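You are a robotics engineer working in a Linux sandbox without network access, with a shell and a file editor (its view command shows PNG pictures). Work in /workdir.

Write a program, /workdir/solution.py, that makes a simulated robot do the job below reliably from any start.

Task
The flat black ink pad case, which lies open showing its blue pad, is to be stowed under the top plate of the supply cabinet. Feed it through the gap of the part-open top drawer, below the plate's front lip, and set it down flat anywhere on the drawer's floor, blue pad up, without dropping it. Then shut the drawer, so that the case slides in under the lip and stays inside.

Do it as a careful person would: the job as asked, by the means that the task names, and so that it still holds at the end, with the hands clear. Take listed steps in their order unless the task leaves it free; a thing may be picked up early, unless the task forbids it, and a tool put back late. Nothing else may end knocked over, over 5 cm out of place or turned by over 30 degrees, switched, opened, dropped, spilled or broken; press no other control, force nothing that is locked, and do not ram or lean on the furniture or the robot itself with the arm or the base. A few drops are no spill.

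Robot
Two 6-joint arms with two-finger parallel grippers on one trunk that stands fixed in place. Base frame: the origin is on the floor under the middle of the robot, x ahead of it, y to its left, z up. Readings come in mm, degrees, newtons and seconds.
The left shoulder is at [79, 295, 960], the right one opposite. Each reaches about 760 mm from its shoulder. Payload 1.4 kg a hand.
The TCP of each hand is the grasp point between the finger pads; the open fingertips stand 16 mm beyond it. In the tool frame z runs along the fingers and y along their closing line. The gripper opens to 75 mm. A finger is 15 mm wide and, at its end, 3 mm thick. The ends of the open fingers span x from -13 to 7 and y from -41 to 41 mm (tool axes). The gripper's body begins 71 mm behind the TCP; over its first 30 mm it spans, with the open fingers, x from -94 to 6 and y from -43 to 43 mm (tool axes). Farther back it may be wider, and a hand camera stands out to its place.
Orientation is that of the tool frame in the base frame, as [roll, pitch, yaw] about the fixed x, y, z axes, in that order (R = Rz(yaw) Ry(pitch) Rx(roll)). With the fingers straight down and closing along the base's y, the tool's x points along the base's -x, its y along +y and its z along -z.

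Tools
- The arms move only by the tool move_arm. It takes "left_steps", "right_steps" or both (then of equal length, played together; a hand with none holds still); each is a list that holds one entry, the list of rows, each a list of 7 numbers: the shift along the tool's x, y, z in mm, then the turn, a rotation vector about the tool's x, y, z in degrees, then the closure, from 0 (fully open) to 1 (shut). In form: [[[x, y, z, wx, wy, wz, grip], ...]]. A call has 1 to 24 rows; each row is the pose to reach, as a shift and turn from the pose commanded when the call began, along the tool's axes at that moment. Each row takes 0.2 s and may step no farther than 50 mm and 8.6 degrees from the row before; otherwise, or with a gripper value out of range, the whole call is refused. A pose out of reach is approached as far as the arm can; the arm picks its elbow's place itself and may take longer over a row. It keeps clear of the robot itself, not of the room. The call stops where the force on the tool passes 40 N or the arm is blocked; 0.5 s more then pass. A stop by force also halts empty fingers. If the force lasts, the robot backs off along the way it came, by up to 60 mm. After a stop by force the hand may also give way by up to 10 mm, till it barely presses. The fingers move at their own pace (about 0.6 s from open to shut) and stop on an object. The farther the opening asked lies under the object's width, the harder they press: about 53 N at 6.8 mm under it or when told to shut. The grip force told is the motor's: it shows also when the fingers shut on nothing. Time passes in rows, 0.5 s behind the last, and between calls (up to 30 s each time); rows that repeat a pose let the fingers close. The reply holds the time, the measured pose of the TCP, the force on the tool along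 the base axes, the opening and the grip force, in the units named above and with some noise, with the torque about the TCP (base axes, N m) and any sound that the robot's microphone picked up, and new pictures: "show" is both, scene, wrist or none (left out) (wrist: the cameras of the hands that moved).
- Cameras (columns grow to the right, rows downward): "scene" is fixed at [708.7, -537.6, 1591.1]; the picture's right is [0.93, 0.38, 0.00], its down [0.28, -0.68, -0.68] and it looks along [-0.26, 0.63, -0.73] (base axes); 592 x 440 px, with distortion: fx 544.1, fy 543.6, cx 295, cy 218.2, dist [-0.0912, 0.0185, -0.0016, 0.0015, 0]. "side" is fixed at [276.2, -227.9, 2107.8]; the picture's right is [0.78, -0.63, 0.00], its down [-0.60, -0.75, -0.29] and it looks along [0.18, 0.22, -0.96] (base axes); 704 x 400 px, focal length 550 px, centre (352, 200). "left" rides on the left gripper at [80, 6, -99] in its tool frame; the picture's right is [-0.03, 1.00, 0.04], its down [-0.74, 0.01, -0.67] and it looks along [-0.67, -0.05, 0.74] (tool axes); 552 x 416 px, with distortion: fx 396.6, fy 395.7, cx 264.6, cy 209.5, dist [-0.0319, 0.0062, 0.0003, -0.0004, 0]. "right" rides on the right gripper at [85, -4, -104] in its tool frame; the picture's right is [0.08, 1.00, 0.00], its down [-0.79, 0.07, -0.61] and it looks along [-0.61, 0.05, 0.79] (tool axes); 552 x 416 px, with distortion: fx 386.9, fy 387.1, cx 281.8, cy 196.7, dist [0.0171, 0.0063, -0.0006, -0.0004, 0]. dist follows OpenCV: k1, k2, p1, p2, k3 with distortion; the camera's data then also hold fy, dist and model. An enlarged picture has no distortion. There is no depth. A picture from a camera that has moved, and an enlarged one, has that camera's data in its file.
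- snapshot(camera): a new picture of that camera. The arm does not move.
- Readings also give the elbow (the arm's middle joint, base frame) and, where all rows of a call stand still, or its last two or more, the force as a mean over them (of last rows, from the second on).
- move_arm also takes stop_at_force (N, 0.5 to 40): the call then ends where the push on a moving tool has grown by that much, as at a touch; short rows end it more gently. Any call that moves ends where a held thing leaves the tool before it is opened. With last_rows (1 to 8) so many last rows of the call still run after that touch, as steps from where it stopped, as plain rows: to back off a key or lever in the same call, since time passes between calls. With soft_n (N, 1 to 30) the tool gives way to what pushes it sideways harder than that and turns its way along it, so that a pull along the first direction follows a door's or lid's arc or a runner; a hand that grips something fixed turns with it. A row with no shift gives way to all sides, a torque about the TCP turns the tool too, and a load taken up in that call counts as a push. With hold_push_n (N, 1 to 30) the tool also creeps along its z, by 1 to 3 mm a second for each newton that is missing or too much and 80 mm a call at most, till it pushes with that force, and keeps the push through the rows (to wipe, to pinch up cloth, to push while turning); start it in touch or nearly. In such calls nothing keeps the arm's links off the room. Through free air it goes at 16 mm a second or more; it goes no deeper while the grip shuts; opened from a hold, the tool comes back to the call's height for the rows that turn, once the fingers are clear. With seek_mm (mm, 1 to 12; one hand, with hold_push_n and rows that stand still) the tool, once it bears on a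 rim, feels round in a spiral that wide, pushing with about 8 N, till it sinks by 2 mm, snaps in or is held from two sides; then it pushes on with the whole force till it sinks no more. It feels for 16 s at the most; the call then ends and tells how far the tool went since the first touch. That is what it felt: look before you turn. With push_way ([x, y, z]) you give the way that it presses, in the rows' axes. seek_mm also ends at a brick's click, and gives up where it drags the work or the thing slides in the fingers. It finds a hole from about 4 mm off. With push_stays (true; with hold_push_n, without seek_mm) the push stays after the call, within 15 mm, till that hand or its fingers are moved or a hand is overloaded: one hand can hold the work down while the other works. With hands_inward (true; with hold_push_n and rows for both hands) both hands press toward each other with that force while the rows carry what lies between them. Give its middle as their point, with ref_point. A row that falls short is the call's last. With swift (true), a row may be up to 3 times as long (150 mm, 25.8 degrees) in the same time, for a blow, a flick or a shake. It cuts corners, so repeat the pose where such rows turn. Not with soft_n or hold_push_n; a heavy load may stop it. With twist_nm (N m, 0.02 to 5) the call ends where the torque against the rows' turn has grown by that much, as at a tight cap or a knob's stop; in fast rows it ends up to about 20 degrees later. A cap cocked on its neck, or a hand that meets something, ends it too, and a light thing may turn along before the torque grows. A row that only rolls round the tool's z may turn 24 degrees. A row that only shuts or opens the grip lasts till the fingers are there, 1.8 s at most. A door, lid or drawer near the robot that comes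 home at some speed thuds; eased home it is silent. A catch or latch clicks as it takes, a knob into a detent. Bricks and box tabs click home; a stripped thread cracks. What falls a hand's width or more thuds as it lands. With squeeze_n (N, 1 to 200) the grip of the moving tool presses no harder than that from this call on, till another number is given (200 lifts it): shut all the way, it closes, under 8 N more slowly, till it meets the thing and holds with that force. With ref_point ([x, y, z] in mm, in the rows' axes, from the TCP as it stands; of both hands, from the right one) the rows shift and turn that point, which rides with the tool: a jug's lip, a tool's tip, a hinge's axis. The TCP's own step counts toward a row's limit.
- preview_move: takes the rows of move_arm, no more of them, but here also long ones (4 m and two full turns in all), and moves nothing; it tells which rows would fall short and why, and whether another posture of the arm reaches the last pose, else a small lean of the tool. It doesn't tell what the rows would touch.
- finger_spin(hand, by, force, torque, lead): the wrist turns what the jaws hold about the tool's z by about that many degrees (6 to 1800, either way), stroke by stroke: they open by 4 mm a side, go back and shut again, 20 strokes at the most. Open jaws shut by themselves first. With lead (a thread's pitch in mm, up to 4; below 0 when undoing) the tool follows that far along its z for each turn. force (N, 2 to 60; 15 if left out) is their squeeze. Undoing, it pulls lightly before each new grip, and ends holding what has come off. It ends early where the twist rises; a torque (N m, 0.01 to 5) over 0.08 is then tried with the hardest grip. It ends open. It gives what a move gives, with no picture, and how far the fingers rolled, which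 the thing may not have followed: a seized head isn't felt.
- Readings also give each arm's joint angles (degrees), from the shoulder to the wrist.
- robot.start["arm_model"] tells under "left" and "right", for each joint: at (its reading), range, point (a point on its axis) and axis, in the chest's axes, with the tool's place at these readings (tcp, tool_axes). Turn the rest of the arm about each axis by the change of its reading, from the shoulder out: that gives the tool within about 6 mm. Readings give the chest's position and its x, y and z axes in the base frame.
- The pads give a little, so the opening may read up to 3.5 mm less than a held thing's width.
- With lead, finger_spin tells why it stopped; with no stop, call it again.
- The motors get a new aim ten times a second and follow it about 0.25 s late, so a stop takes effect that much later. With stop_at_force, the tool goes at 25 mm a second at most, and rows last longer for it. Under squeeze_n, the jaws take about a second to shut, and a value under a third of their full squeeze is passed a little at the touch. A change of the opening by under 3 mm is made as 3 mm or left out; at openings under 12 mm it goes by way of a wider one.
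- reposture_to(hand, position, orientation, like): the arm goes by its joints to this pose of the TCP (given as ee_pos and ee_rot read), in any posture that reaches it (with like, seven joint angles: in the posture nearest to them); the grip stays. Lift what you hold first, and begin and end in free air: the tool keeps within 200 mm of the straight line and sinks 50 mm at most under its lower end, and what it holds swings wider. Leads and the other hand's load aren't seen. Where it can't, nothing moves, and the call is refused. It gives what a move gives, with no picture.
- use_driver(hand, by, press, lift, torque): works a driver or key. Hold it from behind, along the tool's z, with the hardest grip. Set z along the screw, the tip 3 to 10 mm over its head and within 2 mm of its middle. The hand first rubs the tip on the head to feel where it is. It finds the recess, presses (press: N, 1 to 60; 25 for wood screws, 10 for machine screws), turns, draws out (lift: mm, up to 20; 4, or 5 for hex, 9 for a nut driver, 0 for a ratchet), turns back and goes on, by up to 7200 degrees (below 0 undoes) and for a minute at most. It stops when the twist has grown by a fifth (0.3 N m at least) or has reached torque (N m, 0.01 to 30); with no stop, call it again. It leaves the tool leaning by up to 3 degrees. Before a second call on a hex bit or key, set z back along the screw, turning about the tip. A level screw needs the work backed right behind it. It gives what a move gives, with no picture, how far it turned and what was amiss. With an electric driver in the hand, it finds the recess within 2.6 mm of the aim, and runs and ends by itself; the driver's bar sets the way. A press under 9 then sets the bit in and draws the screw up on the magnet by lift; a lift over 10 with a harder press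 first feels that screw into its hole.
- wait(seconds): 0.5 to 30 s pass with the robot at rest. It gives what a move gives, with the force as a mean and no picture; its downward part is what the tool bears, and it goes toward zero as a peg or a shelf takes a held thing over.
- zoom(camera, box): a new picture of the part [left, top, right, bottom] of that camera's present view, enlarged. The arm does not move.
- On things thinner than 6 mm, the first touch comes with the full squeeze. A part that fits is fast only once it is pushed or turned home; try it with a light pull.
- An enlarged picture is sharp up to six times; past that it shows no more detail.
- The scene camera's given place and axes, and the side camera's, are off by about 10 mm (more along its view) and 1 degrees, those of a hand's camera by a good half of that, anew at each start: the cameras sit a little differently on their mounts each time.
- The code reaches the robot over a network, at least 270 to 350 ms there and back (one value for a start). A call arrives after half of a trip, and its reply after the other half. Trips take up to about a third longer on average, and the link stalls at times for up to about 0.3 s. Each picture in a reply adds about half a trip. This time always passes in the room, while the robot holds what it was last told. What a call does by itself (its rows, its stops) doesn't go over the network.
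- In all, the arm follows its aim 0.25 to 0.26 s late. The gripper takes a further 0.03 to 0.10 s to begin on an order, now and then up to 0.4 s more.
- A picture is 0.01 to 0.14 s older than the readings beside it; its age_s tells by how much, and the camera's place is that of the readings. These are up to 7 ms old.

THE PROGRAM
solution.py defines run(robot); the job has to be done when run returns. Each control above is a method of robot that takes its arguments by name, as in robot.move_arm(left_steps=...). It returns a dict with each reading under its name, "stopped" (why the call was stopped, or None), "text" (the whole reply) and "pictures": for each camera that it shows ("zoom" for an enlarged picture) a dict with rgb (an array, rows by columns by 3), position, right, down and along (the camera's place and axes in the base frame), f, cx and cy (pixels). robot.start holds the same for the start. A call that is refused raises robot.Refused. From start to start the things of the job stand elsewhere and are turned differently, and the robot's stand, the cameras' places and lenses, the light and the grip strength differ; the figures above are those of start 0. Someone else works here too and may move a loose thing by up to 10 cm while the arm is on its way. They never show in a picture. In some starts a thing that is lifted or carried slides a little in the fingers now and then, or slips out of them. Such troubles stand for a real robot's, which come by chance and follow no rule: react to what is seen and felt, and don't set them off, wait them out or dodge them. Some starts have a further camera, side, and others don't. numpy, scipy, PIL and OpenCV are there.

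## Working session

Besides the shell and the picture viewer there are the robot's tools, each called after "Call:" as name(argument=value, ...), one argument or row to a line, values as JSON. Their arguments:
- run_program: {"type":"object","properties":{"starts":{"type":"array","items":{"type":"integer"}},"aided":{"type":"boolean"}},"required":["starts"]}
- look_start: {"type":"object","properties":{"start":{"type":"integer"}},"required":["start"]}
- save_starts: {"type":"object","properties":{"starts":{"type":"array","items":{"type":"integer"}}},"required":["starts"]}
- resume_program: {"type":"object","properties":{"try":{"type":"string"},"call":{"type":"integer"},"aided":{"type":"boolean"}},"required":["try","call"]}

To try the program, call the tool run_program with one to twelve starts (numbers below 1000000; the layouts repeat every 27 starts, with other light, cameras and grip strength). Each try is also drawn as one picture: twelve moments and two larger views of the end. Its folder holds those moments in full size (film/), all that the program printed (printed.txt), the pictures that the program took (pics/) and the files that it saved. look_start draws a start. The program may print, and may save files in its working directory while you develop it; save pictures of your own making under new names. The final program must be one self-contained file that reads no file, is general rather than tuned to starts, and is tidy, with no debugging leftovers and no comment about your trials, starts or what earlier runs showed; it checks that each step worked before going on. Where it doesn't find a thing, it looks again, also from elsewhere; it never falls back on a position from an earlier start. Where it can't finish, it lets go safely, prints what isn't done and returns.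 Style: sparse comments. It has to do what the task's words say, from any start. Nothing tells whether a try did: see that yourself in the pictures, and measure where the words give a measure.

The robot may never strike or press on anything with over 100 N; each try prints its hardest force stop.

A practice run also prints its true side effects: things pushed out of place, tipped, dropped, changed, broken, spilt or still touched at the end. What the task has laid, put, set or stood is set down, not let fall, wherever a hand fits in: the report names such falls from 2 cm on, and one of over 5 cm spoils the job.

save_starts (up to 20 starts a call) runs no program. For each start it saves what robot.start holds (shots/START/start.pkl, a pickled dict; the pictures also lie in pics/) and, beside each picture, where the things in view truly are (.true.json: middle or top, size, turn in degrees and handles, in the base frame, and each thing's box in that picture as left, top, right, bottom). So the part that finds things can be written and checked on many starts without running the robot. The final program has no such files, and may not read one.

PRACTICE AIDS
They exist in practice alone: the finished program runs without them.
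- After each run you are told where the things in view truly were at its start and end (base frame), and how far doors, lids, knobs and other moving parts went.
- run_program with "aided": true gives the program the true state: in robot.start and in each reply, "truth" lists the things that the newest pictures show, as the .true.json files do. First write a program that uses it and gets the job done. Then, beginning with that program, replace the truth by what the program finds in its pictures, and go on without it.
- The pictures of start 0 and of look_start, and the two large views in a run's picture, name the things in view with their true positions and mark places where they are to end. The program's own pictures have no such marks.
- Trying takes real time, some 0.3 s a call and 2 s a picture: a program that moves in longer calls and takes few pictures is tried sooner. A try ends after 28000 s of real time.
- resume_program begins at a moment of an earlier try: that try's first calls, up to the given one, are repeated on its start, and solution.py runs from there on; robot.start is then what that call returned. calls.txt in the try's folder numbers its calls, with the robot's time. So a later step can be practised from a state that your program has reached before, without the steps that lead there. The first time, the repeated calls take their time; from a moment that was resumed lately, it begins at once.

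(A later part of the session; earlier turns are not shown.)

View /workdir/pics/a.png

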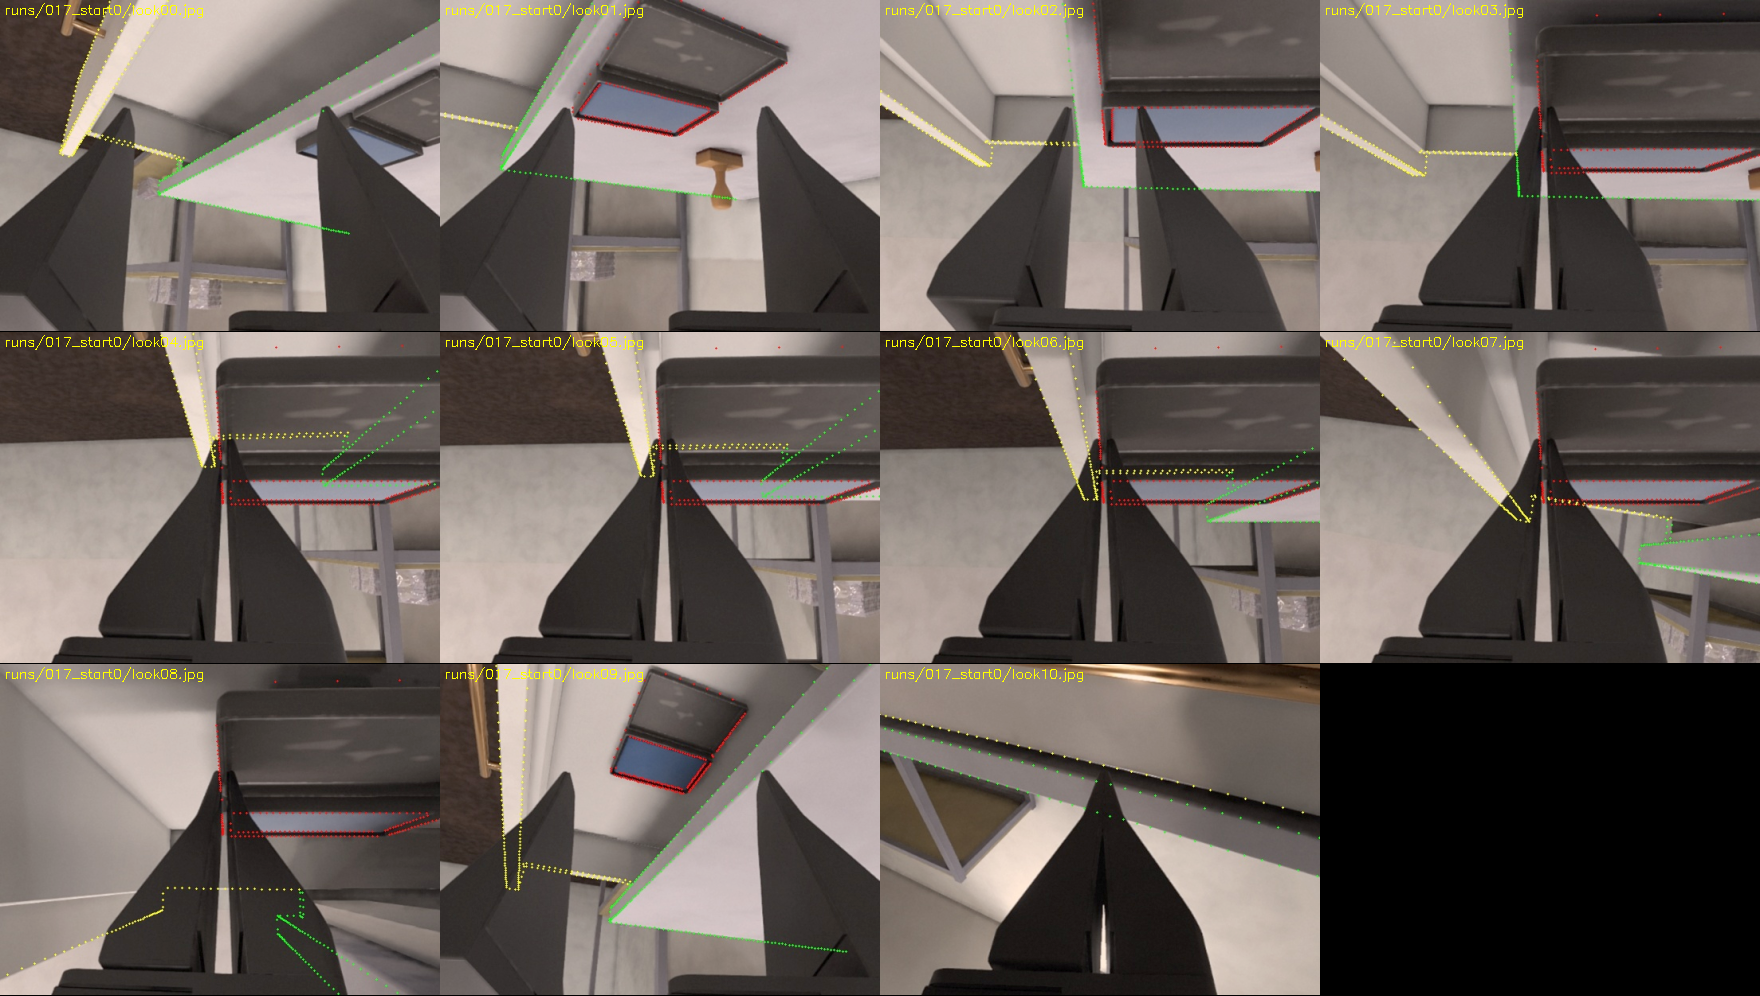

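View /workdir/runs/017_start0/film.png

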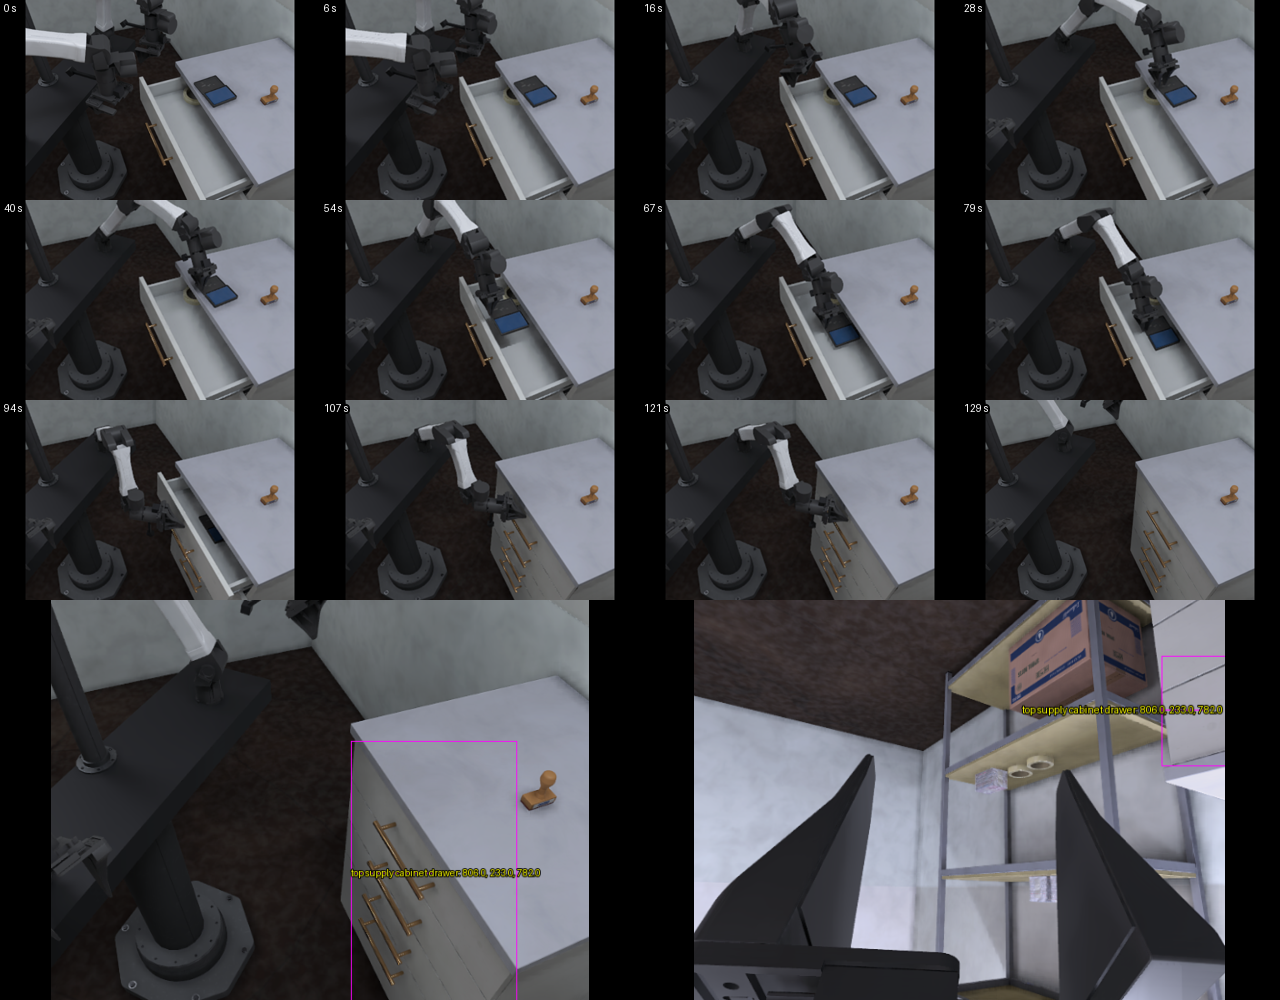

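```bash
cd /workdir/dev && wc -l *.py && cat p0_head.py p1_view.py p2_model.py
```

```text
   40 cal_cab.py
   37 cal_case.py
   35 cal_fing.py
   19 cal_scale.py
   38 dbg.py
   38 err1.py
   18 err2.py
   11 k0.py
   15 m1.py
   81 p0_head.py
  130 p1_view.py
  409 p2_model.py
   87 p3_kin.py
  272 p4_arm.py
  131 p5_plan.py
  212 p6_job.py
   18 t_cab.py
   18 t_ekf.py
    5 t_kin.py
   28 t_plan.py
   32 t_res.py
   24 util.py
    9 v_cab.py
   15 v_case.py
   20 v_clut.py
   12 v_room.py
   24 x_base.py
 1778 total
"""Stow the open ink pad case in the part-open top drawer, then shut the drawer.

Lengths are in mm and angles in degrees; poses are 4 x 4 matrices.
Cabinet frame: origin on the middle of the top plate's upper front edge, x into the cabinet, z up.
Case frame: origin under the middle of the hinge, x along it, y toward the lid, z up.
"""
import itertools
from dataclasses import dataclass

import cv2
import numpy as np
from scipy import ndimage
from scipy.spatial.transform import Rotation


class Trouble(Exception):
    """A step did not work."""


# ---------------------------------------------------------------- geometry

def rot(axes, angles):
    return Rotation.from_euler(axes, angles, degrees=True).as_matrix()


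def turn_of(R):
    return Rotation.from_matrix(R).as_rotvec(degrees=True)


def turned(w):
    return Rotation.from_rotvec(w, degrees=True).as_matrix()


def pose(R=np.eye(3), p=(0, 0, 0)):
    R, p = np.asarray(R, float), np.asarray(p, float)
    T = np.zeros(np.broadcast_shapes(R.shape[:-2], p.shape[:-1]) + (4, 4))
    T[..., :3, :3], T[..., :3, 3], T[..., 3, 3] = R, p, 1
    return T


def shift(x=0, y=0, z=0):
    return pose(p=np.stack(np.broadcast_arrays(x, y, z), -1))


def flat(x, y, z, yaw):
    return pose(rot('z', yaw), (x, y, z))


def yaw_of(T):
    return np.degrees(np.arctan2(T[..., 1, 0] - T[..., 0, 1], T[..., 0, 0] + T[..., 1, 1]))


def tilt_of(T):
    return np.degrees(np.arccos(np.clip(T[..., 2, 2], -1, 1)))


def wrap(angle):
    return (angle + 180) % 360 - 180


def apply(T, points):
    return np.asarray(points, float) @ np.swapaxes(T[..., :3, :3], -1, -2) + (
        T[..., :3, 3] if np.ndim(points) == 1 else T[..., None, :3, 3])


def unit(v):
    return v / np.maximum(np.linalg.norm(v, axis=-1, keepdims=True), 1e-9)


def ramp(value, low, high):
    return np.clip((value - low) / (high - low), 0, 1)


def box(x0, x1, y0, y1, z0, z1):
    return [[x0, y0, z0], [x1, y1, z1]]


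inv = np.linalg.inv
norm = np.linalg.norm


# ---------------------------------------------------------------- pictures

class View:
    """A picture with its camera; `hidden` marks pixels that the robot may cover."""

    def __init__(self, picture):
        axes = np.array([picture[k] for k in ('right', 'down', 'along')], float).T
        self.T = pose(Rotation.from_matrix(axes).as_matrix(), picture['position'])
        self.f = np.array([picture['f'], picture.get('fy', picture['f'])], float)
        self.c = np.array([picture['cx'], picture['cy']]) - 0.5
        self.dist = np.zeros(5) if picture.get('dist') is None else np.array(picture['dist'], float)
        self.rgb = np.asarray(picture['rgb'])
        self.size = np.array(self.rgb.shape[1::-1])
        self.log = np.log(cv2.GaussianBlur(self.rgb.astype(np.float32), (0, 0), 0.8) + 12)
        self.shade = np.exp(self.log * 0.7) @ np.float32([0.2, 0.3, 0.5]) / 22
        log = self.log[::4, ::4].reshape(-1, 3)
        self.tone = self.log - np.median(log[log.min(1) >= np.percentile(log.min(1), 75)], 0)
        red, green, blue = np.moveaxis(self.tone, 2, 0)
        self.tint = (np.exp(blue) - np.exp(red)) * 0.7
        self.warm = ramp(red - blue, 0.2, 0.4) * ramp(red, -1.1, -0.8) * ramp(green - blue, 0.08, 0.18)
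        self.pale = ramp(green, -1.0, -0.6) * (1 - ramp(np.abs(red - blue), 0.15, 0.3))
        self.hidden = np.zeros(self.rgb.shape[:2], np.uint8)
        self.spacing = 1        # the least pixels between edge samples

    def pixels(self, local):
        """Pixels of points that are given in the camera's frame."""
        z = np.maximum(local[..., 2], 1.0)
        x, y = np.clip(local[..., 0] / z, -30, 30), np.clip(local[..., 1] / z, -30, 30)
        k1, k2, p1, p2, k3 = self.dist
        r = x * x + y * y
        near = r < 1.5
        g = 1 + near * r * (k1 + r * (k2 + r * k3))
        return self.c + self.f * np.stack([x * g + near * (2 * p1 * x * y + p2 * (r + 2 * x * x)),
                                           y * g + near * (2 * p2 * x * y + p1 * (r + 2 * y * y))], -1)

    def project(self, points):
        return self.pixels(apply(inv(self.T), points))

    def rays(self, uv):
        K = np.array([[self.f[0], 0, self.c[0]], [0, self.f[1], self.c[1]], [0, 0, 1]])
        xy = cv2.undistortPoints(np.array(uv, float).reshape(-1, 1, 2), K, self.dist)[:, 0]
        return np.c_[xy, np.ones(len(xy))]

    def sees(self, uv, margin=3):
        inside = ((uv > margin) & (uv < self.size - 1 - margin)).all(-1)
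        ij = np.clip(uv, 0, self.size - 1).astype(int)
        return inside & (self.hidden[ij[..., 1], ij[..., 0]] == 0)

    def hide(self, parts, rim):
        """Marks convex parts (corner points in the base frame), grown by `rim` mm."""
        for corners in parts:
            local = apply(inv(self.T), corners)
            local = local[local[:, 2] > 15]
            if len(local) > 2:
                hull = cv2.convexHull(self.pixels(local).astype(np.int32))
                cv2.fillConvexPoly(self.hidden, hull, 1)
                width = int(np.clip(2 * rim * self.f[0] / local[:, 2].mean(), 1, 200))
                cv2.polylines(self.hidden, [hull], True, 1, width)

    def hide_balls(self, centres, radii):
        local = apply(inv(self.T), centres)
        for (u, v), depth, radius in zip(self.pixels(local), local[:, 2], radii):
            if depth > radius:
                cv2.circle(self.hidden, (int(u), int(v)), int(radius * self.f[0] / depth), 1, -1)


def sample(image, uv):
    uv = np.asarray(uv, np.float32)
    grid = uv.reshape(len(uv), -1, 2)
    out = cv2.remap(image, grid, None, cv2.INTER_LINEAR, borderMode=cv2.BORDER_REPLICATE)
    return out.reshape(uv.shape[:-1] + image.shape[2:])


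def blocked(eye, points, boxes):
    """Which points lie behind one of the boxes, as seen from the eye."""
    way = (eye - points)[:, None]
    way = np.where(np.abs(way) < 1e-6, 1e-6, way)
    a = (boxes[:, 0] + 0.2 - points[:, None]) / way
    b = (boxes[:, 1] - 0.2 - points[:, None]) / way
    enter, leave = np.minimum(a, b).max(-1), np.maximum(a, b).min(-1)
    return ((enter < leave) & (leave > 0) & (enter < 1)).any(1)


def box_edges(boxes, eye, step, skip=0.0):
    """Points on the edges that the eye sees, their directions, their boxes and whether they are outline."""
    rows = []
    for k, b in enumerate(boxes):
        facing = np.array([eye < b[0], eye > b[1]])
        for a, i, j in itertools.product(range(3), (0, 1), (0, 1)):
            u, v = (a + 1) % 3, (a + 2) % 3
            length = b[1, a] - b[0, a] - 2 * skip
            if length >= step and (facing[i, u] or facing[j, v]):
                n = int(length / step)
                row = np.zeros((n, 8))
                row[:, a] = b[0, a] + skip + (np.arange(n) + 0.5) * length / n
                row[:, u], row[:, v], row[:, 3 + a] = b[i, u], b[j, v], 1
                row[:, 6:] = k, facing[i, u] != facing[j, v]
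                rows.append(row)
    rows = np.vstack(rows)
    rows = rows[~blocked(eye, rows[:, :3], boxes)]
    return rows[:, :3], rows[:, 3:6], rows[:, 6].astype(int), rows[:, 7] > 0


def edge_normals(view, T, points, ways):
    uv = view.pixels(apply(T, points))
    along = unit(view.pixels(apply(T, points + ways)) - uv)
    return uv, along[:, ::-1] * (1, -1)


def slopes(image, uv, normal, reach):
    """The picture's slope across each edge point, from -reach to reach pixels."""
    across = np.arange(-reach - 1, reach + 2)[None, :, None, None] * normal[:, None, None]
    along = np.arange(-3, 4, 1.5)[None, None, :, None] * (normal[:, ::-1] * (1, -1))[:, None, None]
    profile = sample(image, uv[:, None, None] + across + along).mean(2)
    return (profile[:, 2:] - profile[:, :-2]) / 2


def nearest_peak(strength, least):
    """Offset of the best peak in each row, preferring near ones, and its weight."""
    reach = strength.shape[1] // 2
    left, mid, right = strength[:, :-2], strength[:, 1:-1], strength[:, 2:]
    offsets = np.arange(-reach + 1, reach)
    peak = (mid >= left) & (mid > right) & (mid > least)
    merit = peak * np.sqrt(np.clip(mid, 0, 8 * least)) * np.exp(-(offsets / reach) ** 2)
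    rows, k = np.arange(len(mid)), merit.argmax(1)
    a, b, c = left[rows, k], mid[rows, k], right[rows, k]
    fine = np.clip(0.5 * (c - a) / np.maximum(2 * b - a - c, 1e-6), -0.5, 0.5)
    return offsets[k] + fine, peak[rows, k] * np.clip(b / (3 * least), 0, 1)


# ---------------------------------------------------------------- shapes

FLOOR = -137.5          # the drawer's floor, under the plate's top
FRONT = 11.0            # the shut drawer's face, behind the plate's edge
CARCASS = np.array([box(0, 585, -307.5, 307.5, -24, 0),
                    box(30, 580, -300, -282, -420, -24), box(30, 580, 282, 300, -420, -24),
                    box(FRONT, 29, -298, 298, -420, -172)])
DRAWER = np.array([box(FRONT, 29, -298, 298, -169, -29.5),
                   box(29, 300, 255.5, 267.5, -146, -60.5), box(29, 300, -267.5, -255.5, -146, -60.5),
                   box(28, 41, -256, 256, -146, -60.5), box(28, 530, -257, 257, -146, FLOOR),
                   box(-32, -20, -102, 102, -107, -95)])
CASE = np.array([box(-49.5, 49.5, -67, -6.5, 2, 13.8),
                 box(-54.6, 54.6, -72.3, -70.1, 0, 15.8), box(-54.6, 54.6, -3.6, -1.4, 0, 15.8),
                 box(-54.6, -52.4, -72.3, -1.4, 0, 15.8), box(52.4, 54.6, -72.3, -1.4, 0, 15.8),
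                 box(-55, 55, 2.4, 71.1, 0, 8.4), box(-54.2, 54.2, -71.5, 70.7, 1, 6)])
FINGER = np.array([[3.6, 22.4, -47], [3.5, 7.4, -11.2], [3.6, 2.5, 15.6], [2.8, 0, 16.2], [-8.8, 0, 16],
                   [-31.2, 0.5, -10.2]])
FINGER_LINES = np.stack([FINGER[:-1], FINGER[1:]], 1)


def corners(b):
    return np.array(list(itertools.product(*zip(*b))), float)


def hand_parts(width):
    """Convex parts of fingers and gripper body in the tool frame."""
    cuts = [box(-9, 3.5, 0, 2.6, 16, 16), box(-32, 4, 0, 7.5, -11, -11), box(-54, 4, 0, 16, -31, -31),
            box(-90, 4, 0, 23.5, -49, -49), box(-90, 4, 0, 23.5, -72, -72)]
    parts = [(np.vstack([corners(a), corners(b)]) + (0, width / 2, 0)) * (1, mirror, 1)
             for a, b in zip(cuts, cuts[1:]) for mirror in (1, -1)]
    return parts + [corners(box(-94, 6, -43, 43, -101, -64)),
                    corners(box(-44, 6, -62, 62, -72, -55))]


def carcass_edges(opening, step=9):
    def edges(eye):
        solid = np.concatenate([CARCASS, [box(31, 579, -299, 299, -900, -23)], DRAWER - (opening, 0, 0)])
        points, ways, k, _ = box_edges(solid, eye, step)
        keep = (k < len(CARCASS)) & (points[:, 0] < 560) & (points[:, 2] > -400)
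        return points[keep], ways[keep], np.zeros(keep.sum())
    return edges


def drawer_edges(opening, step=9):
    def edges(eye):
        solid = np.concatenate([DRAWER, CARCASS + (opening, 0, 0)])
        points, ways, k, _ = box_edges(solid, eye, step)
        keep = (k < 3) & (points[:, 0] < opening + 25)
        return points[keep], ways[keep], np.zeros(keep.sum())
    return edges


def case_edges(eye):
    """The shell's edges against the background (sign 1 or -1, by side) and against the pad (2 or -2)."""
    points, ways, k, _ = box_edges(CASE, eye, 3, skip=4)
    points, ways = points[k < len(CASE) - 1], ways[k < len(CASE) - 1]
    side = unit(np.cross(ways, points - eye))

    def shown(through):
        way = (through - eye)[:, None] + 1e-9
        a, b = (CASE[:, 0] - eye) / way, (CASE[:, 1] - eye) / way
        enter, leave = np.minimum(a, b).max(-1), np.maximum(a, b).min(-1)
        return (enter < leave).any(1) * np.where(np.where(enter < leave, enter, np.inf).argmin(1) > 0, 1, -1)

    sign = shown(points - 0.15 * side) - shown(points + 0.15 * side)
    keep = (sign != 0) & (sign == shown(points - 1.2 * side) - shown(points + 1.2 * side))
    keep &= (points[:, 2] > 1) | (np.arange(len(points)) % 5 == 0)      # shadows blur the lower edges
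    return points[keep], ways[keep], sign[keep]


def finger_edges(width):
    def edges(eye):
        points, ways, signs = [], [], []
        for mirror, line in itertools.product((1, -1), FINGER_LINES):
            a, b = (line + (0, width / 2, 0)) * (1, mirror, 1)
            core = np.array([0, (width / 2 + 3.5) * mirror, -4])
            for t in np.linspace(0.2, 0.8, 5) if norm(b - a) < 5 else np.linspace(0.1, 0.9, 12):
                points.append(a + t * (b - a))
                ways.append(unit(b - a))
                signs.append(np.sign(np.cross(b - a, a - eye) @ (a - core)))
        return np.array(points), np.array(ways), np.array(signs)
    return edges


# ---------------------------------------------------------------- fitting shapes to edges

FAINT = 0.008           # the weakest slope that counts as an edge


@dataclass
class Fit:
    x: np.ndarray
    cover: np.ndarray
    matched: np.ndarray     # edge points of each shape
    seen: np.ndarray
    surprise: float

    @property
    def merit(self):
        return self.matched.sum() - 0.3 * self.seen.sum() - 0.7 * self.surprise

    def share(self, k, least):
        return self.matched[k].sum() / max(self.seen[k].sum(), least)


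def small(x):
    return pose(turned(x[..., 3:6]), x[..., :3])


def spreads(*values):
    return np.diag(np.square(np.hstack(values), dtype=float))


def edge_profiles(view, shapes, place, x, reach):
    """For all edge points in view: their shape, the edge strength across them, and how x moves them."""
    nudged = [place(x + 0.01 * e) for e in np.eye(len(x))]
    owner, strength, J = [np.zeros(0, int)], [np.zeros((0, 2 * reach + 1))], [np.zeros((0, len(x)))]
    for k, (shape, T) in enumerate(zip(shapes, place(x))):
        points, ways, sign = shape(inv(T)[:3, 3])
        uv, normal = edge_normals(view, T, points, ways)
        keep = view.sees(uv) & (apply(T, points)[:, 2] > 20)
        keep[1:] &= np.diff(np.cumsum(np.minimum(norm(np.diff(uv, axis=0), axis=1) / view.spacing, 1)) // 1,
                            prepend=0) > 0
        if keep.any():
            points, sign, uv, normal = points[keep], sign[keep, None], uv[keep], normal[keep]
            slope, tinted = slopes(view.shade, uv, normal, reach), np.abs(sign[:, 0]) == 2
            if tinted.any():
                slope[tinted] = slopes(view.tint, uv[tinted], normal[tinted], reach)
            seen = view.sees(uv[:, None] + np.arange(-reach, reach + 1)[:, None] * normal[:, None], 1)
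            owner.append(np.full(len(uv), k))
            strength.append(np.where(sign == 0, np.abs(slope), sign * slope / 4) * seen)
            J.append(np.array([((view.pixels(apply(P[k], points)) - uv) * normal).sum(1) / 0.01 for P in nudged]).T)
    return np.concatenate(owner), np.vstack(strength), np.vstack(J)


def leap(view, shapes, place, x, cover, reach, seed):
    """A wide random search around x for the best match of edges."""
    _, strength, J = edge_profiles(view, shapes, place, x, reach)
    if len(J) < 8:
        return x
    merit = np.sqrt(ramp(strength, FAINT, 8 * FAINT)) * (strength == ndimage.maximum_filter1d(strength, 5))
    merit = ndimage.grey_dilation(merit, size=(1, 3))
    root = np.linalg.cholesky(cover + 1e-9 * np.eye(len(x)))
    _, gains, axes = np.linalg.svd(J @ root, full_matrices=False)
    root = root @ axes[:max(1, (gains > np.sqrt(len(J))).sum())].T
    moves = (J @ root).astype(np.float32)
    random = np.random.default_rng(seed)
    best = np.zeros((1, root.shape[1]))
    for stride, blur in zip((1, 0.45, 0.25, 0.15, 0.08, 0.04), np.array([1, 0.7, 0.5, 0.3, 0.2, 0.1]) * reach / 5 + 2):
        slide = np.abs(np.arange(-int(blur), int(blur) + 1))[None] / blur
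        soft = np.pad(ndimage.grey_dilation(merit, structure=-slide), ((0, 0), (1, 1)))
        tries = best[random.integers(len(best), size=2500)] + stride * random.normal(size=(2500, root.shape[1]))
        at = np.clip(tries.astype(np.float32) @ moves.T + reach + 1.5, 0, 2 * reach + 2).astype(int)
        score = soft[np.arange(len(J)), at].mean(1) - 0.006 * (tries ** 2).sum(1)
        best = tries[np.argsort(-score)[:40]]
    return x + root @ best[0]


def align(view, shapes, place, cover, reaches, x=None):
    """Fits shapes to the picture's edges.

    place(x) gives each shape's pose in the camera's frame, and cover the covariance of x about zero.
    """
    x = np.zeros(len(cover)) if x is None else np.array(x, float)
    prior = inv(cover)
    for reach in reaches:
        owner, strength, J = edge_profiles(view, shapes, place, x, reach)
        offset, weight = nearest_peak(strength, FAINT)
        step = np.zeros(len(x))
        for scale in np.array([1, 0.6, 0.4, 0.3, 0.3]) * reach:
            w = weight / (1 + ((offset - J @ step) / scale) ** 2) ** 2 / (4 + reach)
            H = J.T @ (J * w[:, None]) + prior
            step = np.linalg.solve(H, J.T @ (w * offset) - prior @ x)
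        x = x + step
    hit = (np.abs(offset - J @ step) < 1.5) & (weight > 0.4)
    return Fit(x, inv(H), np.bincount(owner[hit], minlength=len(shapes)),
               np.bincount(owner, minlength=len(shapes)), x @ prior @ x)


def search_edges(view, shapes, place, cover, reach, seeds=2, near=False):
    """The best of several fits: from the guess itself and from wide searches around it."""
    x = np.zeros(len(cover))
    starts = [x] + [leap(view, shapes, place, x, cover, reach, k) for k in range(seeds)]
    fits = [align(view, shapes, place, cover, (9, 6, 4, 3), start) for start in starts]
    if near:
        fits += [align(view, shapes, place, cover, (30, 18, 10, 6, 4, 3), fit.x) for fit in fits]
    return max(fits, key=lambda fit: fit.merit)


# ---------------------------------------------------------------- finding things

def calibrate_camera(view, tool, width):
    """The true camera pose in the tool frame, from the outline of the open fingers, and how well it fits."""
    T = inv(view.T) @ tool
    shape = finger_edges(width)
    points, ways, sign = shape(inv(T)[:3, 3])
    normal = edge_normals(view, T, points, ways)[1] * sign[:, None] * 3
    gray = cv2.GaussianBlur(view.log.mean(2), (0, 0), 1.5)
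    tries = np.array(list(itertools.product(np.arange(-19, 19.1, 1.2), np.arange(-19, 19.1, 1.2),
                                            np.arange(-26, 26.1, 2))))
    uv = view.pixels(apply(T, points) + tries[:, None])
    step = np.clip(sample(gray, uv + normal) - sample(gray, uv - normal), -0.1, 0.6)
    score = np.sqrt(np.maximum(step.reshape(len(tries), 2, -1).mean(2), 0)).sum(1)
    x = np.r_[T[:3, :3].T @ tries[score.argmax()], 0, 0, 0]
    fit = align(view, [shape], lambda x: [T @ small(x)], spreads([7] * 3, [0.5] * 3), (7, 5, 4, 3), x)
    return inv(T @ small(fit.x)), fit.share(0, 80)


def grid(xs, ys, z):
    return np.array([(x, y, z) for x in xs for y in ys], float)


class CaseColours:
    """Scores poses of the case by the colours that its pad, its lid and its surroundings would have."""

    RING = np.vstack([grid((-60, 60), np.linspace(-66, 66, 7), 0), grid(np.linspace(-48, 48, 5), (-77, 77), 0)])
    SPOTS = (grid(np.linspace(-45, 45, 6), np.linspace(-62, -12, 4), 14.1),
             np.vstack([grid(np.linspace(-50, 50, 5), np.linspace(7, 67, 4), 8.1),
                        grid((-53.5, 53.5), (-55, -20), 16.1), grid((-30, 30), (-70.5, -3), 16.1)]), RING)

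    def __init__(self, view):
        self.view = view
        rel = view.tone
        self.blue = ramp(rel[..., 2] - rel[..., 0], 0.1, 0.22) * ramp(rel[..., 2], -1.5, -1.2) * (view.hidden == 0)
        dark = ramp(-rel.mean(2), 0.4, 0.65) * (1 - self.blue)
        maps = (2 * self.blue - 1, 1.4 * dark - 1, 0.3 - 0.7 * dark - 1.3 * self.blue)
        self.maps = [np.pad((m * (view.hidden == 0))[1:-1, 1:-1], 1).astype(np.float32) for m in maps]

    def score(self, poses):
        """The poses, in the camera's frame, have to be turned much alike."""
        eye = inv(poses[len(poses) // 2])[:3, 3]
        total = np.zeros(len(poses))
        for spots, colour in zip(self.SPOTS, self.maps):
            spots = spots[~blocked(eye, spots, CASE)]
            if len(spots):
                total += sample(colour, self.view.pixels(apply(poses, spots))).mean(1)
        return total

    def polish(self, T, spread, rounds=7):
        random = np.random.default_rng(0)
        mean, cover = np.zeros(6), np.diag(np.square(spread))
        for _ in range(rounds):
            x = random.multivariate_normal(mean, cover, 800)
            score = self.score(T @ pose(turned(x[:, 3:]), x[:, :3])) - 0.01 * ((x / spread) ** 2).sum(1)
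            best = x[np.argsort(-score)[:50]]
            mean, cover = best.mean(0), np.cov(best.T) + 0.1 * cover
        T = T @ small(mean)
        return T, self.score(T[None])[0]

    def search(self, frame, heights, region):
        """The likeliest poses flat in `frame` (given in the camera's frame) with the pad inside the region."""
        rows, columns = np.nonzero(self.blue[::3, ::3] > 0.5)
        if not len(rows):
            return []
        camera = inv(frame)
        rays = self.view.rays(np.c_[columns, rows] * 3) @ camera[:3, :3].T
        rays = rays[rays[:, 2] < -0.05]
        spots = np.vstack([camera[:3, 3] + rays * (z + 14 - camera[2, 3]) / rays[:, 2:] for z in heights])
        spots = spots[((spots[:, :2] > region[0]) & (spots[:, :2] < region[1])).all(1)]
        spots = np.unique(np.round(spots / (5, 5, 0.5)), axis=0) * (5, 5, 0.5)
        if not len(spots):
            return []
        spots = np.random.default_rng(0).permutation(spots)[:3000]
        scores, best = np.zeros(60), []
        for k in range(60):
            poses = frame @ pose(rot('z', 6 * k), spots) @ shift(0, 37, -14)
            score = self.score(poses)
            scores[k] = score.max()
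            best.append(poses[score.argmax()])
        peaks = scores == ndimage.maximum_filter1d(scores, 13, mode='wrap')
        return [best[k] for k in np.argsort(-scores) if peaks[k]][:4]


def level_line_angles(view):
    """The commonest directions, modulo 90, that the picture's straight edges have if they are level."""
    gx, gy = cv2.Scharr(view.shade, -1, 1, 0) / 32, cv2.Scharr(view.shade, -1, 0, 1) / 32
    xx, xy, yy = (cv2.GaussianBlur(m, (0, 0), 3) for m in (gx * gx, gx * gy, gy * gy))
    straight = np.hypot(xx - yy, 2 * xy) > 0.85 * (xx + yy)
    pale = ndimage.maximum_filter(view.pale, 5) > 0.8
    rows, columns = np.nonzero(straight & pale & (np.hypot(gx, gy) > 0.025) & (view.hidden == 0))
    angle = 0.5 * np.arctan2(2 * xy, xx - yy)[rows, columns]
    uv = np.c_[columns, rows]
    across = np.cross(view.rays(uv), view.rays(uv + np.c_[-np.sin(angle), np.cos(angle)])) @ view.T[:3, :3].T
    votes = np.bincount(np.round(np.degrees(np.arctan2(across[:, 1], across[:, 0]))).astype(int) % 90,
                        np.abs(unit(across)[:, 2]) * norm(unit(across)[:, :2], axis=1), 90)
    votes = ndimage.gaussian_filter1d(votes, 1.5, mode='wrap')
    return np.argsort(-votes * (votes == ndimage.maximum_filter1d(votes, 9, mode='wrap')))[:2]


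def cabinet_guesses(view, height):
    """Rough poses and openings, from the lines of plate and drawer in top-down copies of the picture."""
    cell, guesses = 6, []
    ticks = np.arange(-1500, 1500, cell)
    plane = np.stack(np.broadcast_arrays(ticks[:, None], ticks, 0), -1)
    openings = np.arange(90, 290, cell)
    gray = view.log.mean(2)

    def at(image, x, y):
        return np.roll(image, (-round(x / cell), -round(y / cell)), (0, 1))

    def mean(image, x, y):
        return cv2.blur(image.astype(np.float32), (max(1, y // cell), max(1, x // cell)))

    for yaw in (level_line_angles(view)[:, None] + np.arange(0, 360, 90)).ravel():
        if abs(wrap(yaw)) > 125:
            continue
        uv = {z: view.project(apply(flat(0, 0, height + z, yaw), plane)) for z in (0, -27, -60, -101, -169)}

        def top_down(image, z):
            return sample(image, uv[z]) * view.sees(uv[z])

        def lines(z, axis, length):
            slope = ramp(np.abs(np.gradient(sample(gray, uv[z]), axis=axis)), 0.015, 0.08) * view.sees(uv[z])
            return mean(ndimage.maximum_filter1d(slope, 3, axis), length * axis, length * (1 - axis))

        sides, rim, walls = lines(0, 1, 400), lines(-27, 0, 590), lines(-60, 1, 110)
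        score = lines(0, 0, 610) + 0.6 * rim + at(sides, 200, 307) + at(sides, 200, -307)
        score -= 2 * at(mean(top_down(1 - view.pale, 0), 400, 600), 200, 0)
        drawer = 0.5 * (at(rim, 11, 0) + at(rim, 29, 0) + at(walls, 85, 262) + at(walls, 85, -262)
                        + at(lines(-169, 0, 590), 11, 0))
        drawer += 1.5 * at(mean(ndimage.maximum_filter1d(top_down(view.warm, -101), 5, 0), 0, 200), -26, 0)
        drawer = np.array([at(drawer, -o, 0) for o in openings])
        places = apply(flat(0, 0, 0, yaw), plane)
        score = (score + drawer.max(0)) * (places[..., 0] > 150) * (norm(places, axis=2) < 1200)
        score *= score == ndimage.maximum_filter(score, 7)
        for i, j in zip(*np.unravel_index(np.argsort(-score, axis=None)[:4], score.shape)):
            guesses.append((score[i, j], flat(*places[i, j, :2], height, yaw), openings[drawer[:, i, j].argmax()]))
    return [g[1:] for g in sorted(guesses, key=lambda g: -g[0])[:6]]


@dataclass
class Sighting:
    """The cabinet as one fixed camera has it."""
    T: np.ndarray
    opening: float
    fit: Fit
    merit: float

    @property
    def sure(self):
        return self.fit.share(0, 120) > 0.7 and self.fit.share(1, 100) > 0.7 and self.merit > 140


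def fit_cabinet(view, T, opening, slack=1.0, travel=15):
    def place(x):
        local = inv(view.T) @ T @ small(x)
        return [local, local @ shift(-opening - x[6])]

    def lacks(colour, T, points):
        uv = view.pixels(apply(T, points))
        return np.mean((1 - sample(colour, uv)) * view.sees(uv))

    cover = spreads([18 * slack] * 3, np.array([0.6, 0.6, 1.2]) * slack, travel)
    fit = search_edges(view, [carcass_edges(opening), drawer_edges(opening)], place, cover, 30)
    plate, drawer = place(fit.x)
    handle = grid([-26], np.linspace(-90, 90, 19), -101)
    handle = handle[~blocked(inv(drawer)[:3, 3], handle, DRAWER[:1])]
    merit = fit.merit - 300 * lacks(view.pale, plate, grid(range(10, 400, 30), range(-300, 301, 30), 0))
    if len(handle):
        merit -= 120 * lacks(ndimage.maximum_filter(view.warm, 5), drawer, handle)
    return Sighting(T @ small(fit.x), opening + fit.x[6], fit, merit)


def find_cabinet(view, height, others=()):
    best = max((fit_cabinet(view, *guess) for guess in [*others, *cabinet_guesses(view, height)]),
               key=lambda s: s.merit)
    for _ in range(2):
        T = flat(*best.T[:3, 3], yaw_of(best.T))
        best = max((fit_cabinet(view, T @ shift(plate), best.opening + plate - drawer)
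                    for plate, drawer in ((0, 0), (30, 0), (-30, 0), (0, 30), (0, -30))), key=lambda s: s.merit)
    return best


def find_case(view, cabinet, level):
    """The case lying flat at that level of the cabinet, and how well its edges fit."""
    colours, frame = CaseColours(view), inv(view.T) @ cabinet @ shift(z=level)
    guesses = colours.search(frame, [0], ((-40 if level == 0 else -300, -350), (600, 350)))
    if not guesses:
        return None, 0
    T, score = colours.polish(guesses[0], np.array([5, 5, 1, 0.3, 0.3, 4]))
    fit = align(view, [case_edges], lambda x: [T @ small(x)], spreads(5, 5, 1, 0.3, 0.3, 4), (7, 5, 4, 3))
    return inv(cabinet) @ view.T @ T @ small(fit.x), fit.share(0, 130) * (score > 0.45)




def find_clutter(view, cabinet, opening, level, case):
    """Boxes around the other things that stand on the plate (level 0) or on the drawer's floor."""
    cell = 4
    xs = np.arange(10, 420, cell) if level == 0 else np.arange(55 - opening, 160, cell)
    ys = np.arange(-296, 297, cell) if level == 0 else np.arange(-244, 245, cell)
    frame = inv(view.T) @ cabinet
    points, eye = grid(xs, ys, level + 1), inv(frame)[:3, 3]
    solids = np.concatenate([CARCASS, (DRAWER - (opening, 0, 0))[[0, 1, 2, 3, 5]]]) + [(-5, -5, -5), (5, 5, 0)]
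    seen = view.sees(view.pixels(apply(frame, points))) & ~blocked(eye, points, solids)
    if case is not None:
        seen &= ~blocked(apply(inv(case), eye), apply(inv(case), points), np.array([box(-66, 66, -83, 83, -9, 22)]))
    if seen.sum() < 200:
        return []
    hue = cv2.GaussianBlur(view.log @ np.float32([0.6, 0.4, -1]), (0, 0), 1.2)
    hue -= np.median(sample(hue, view.pixels(apply(frame, points[seen]))))
    boxes, column = [], seen
    for height in (2, 14) if level else (2, 25, 50, 75):
        column = column & (np.abs(sample(hue, view.pixels(apply(frame, points + (0, 0, height))))) > 0.09)
        labels, _ = ndimage.label(ndimage.binary_closing(np.pad(column.reshape(len(xs), -1), 4), iterations=3))
        for k, (i, j) in enumerate(ndimage.find_objects(labels[4:-4, 4:-4])):
            if (labels == k + 1).sum() >= (16 if height == 2 else 2):
                boxes.append(box(xs[i][0] - 6, xs[i][-1] + 6, ys[j][0] - 6, ys[j][-1] + 6, level, level + height + 25))
    return boxes
```

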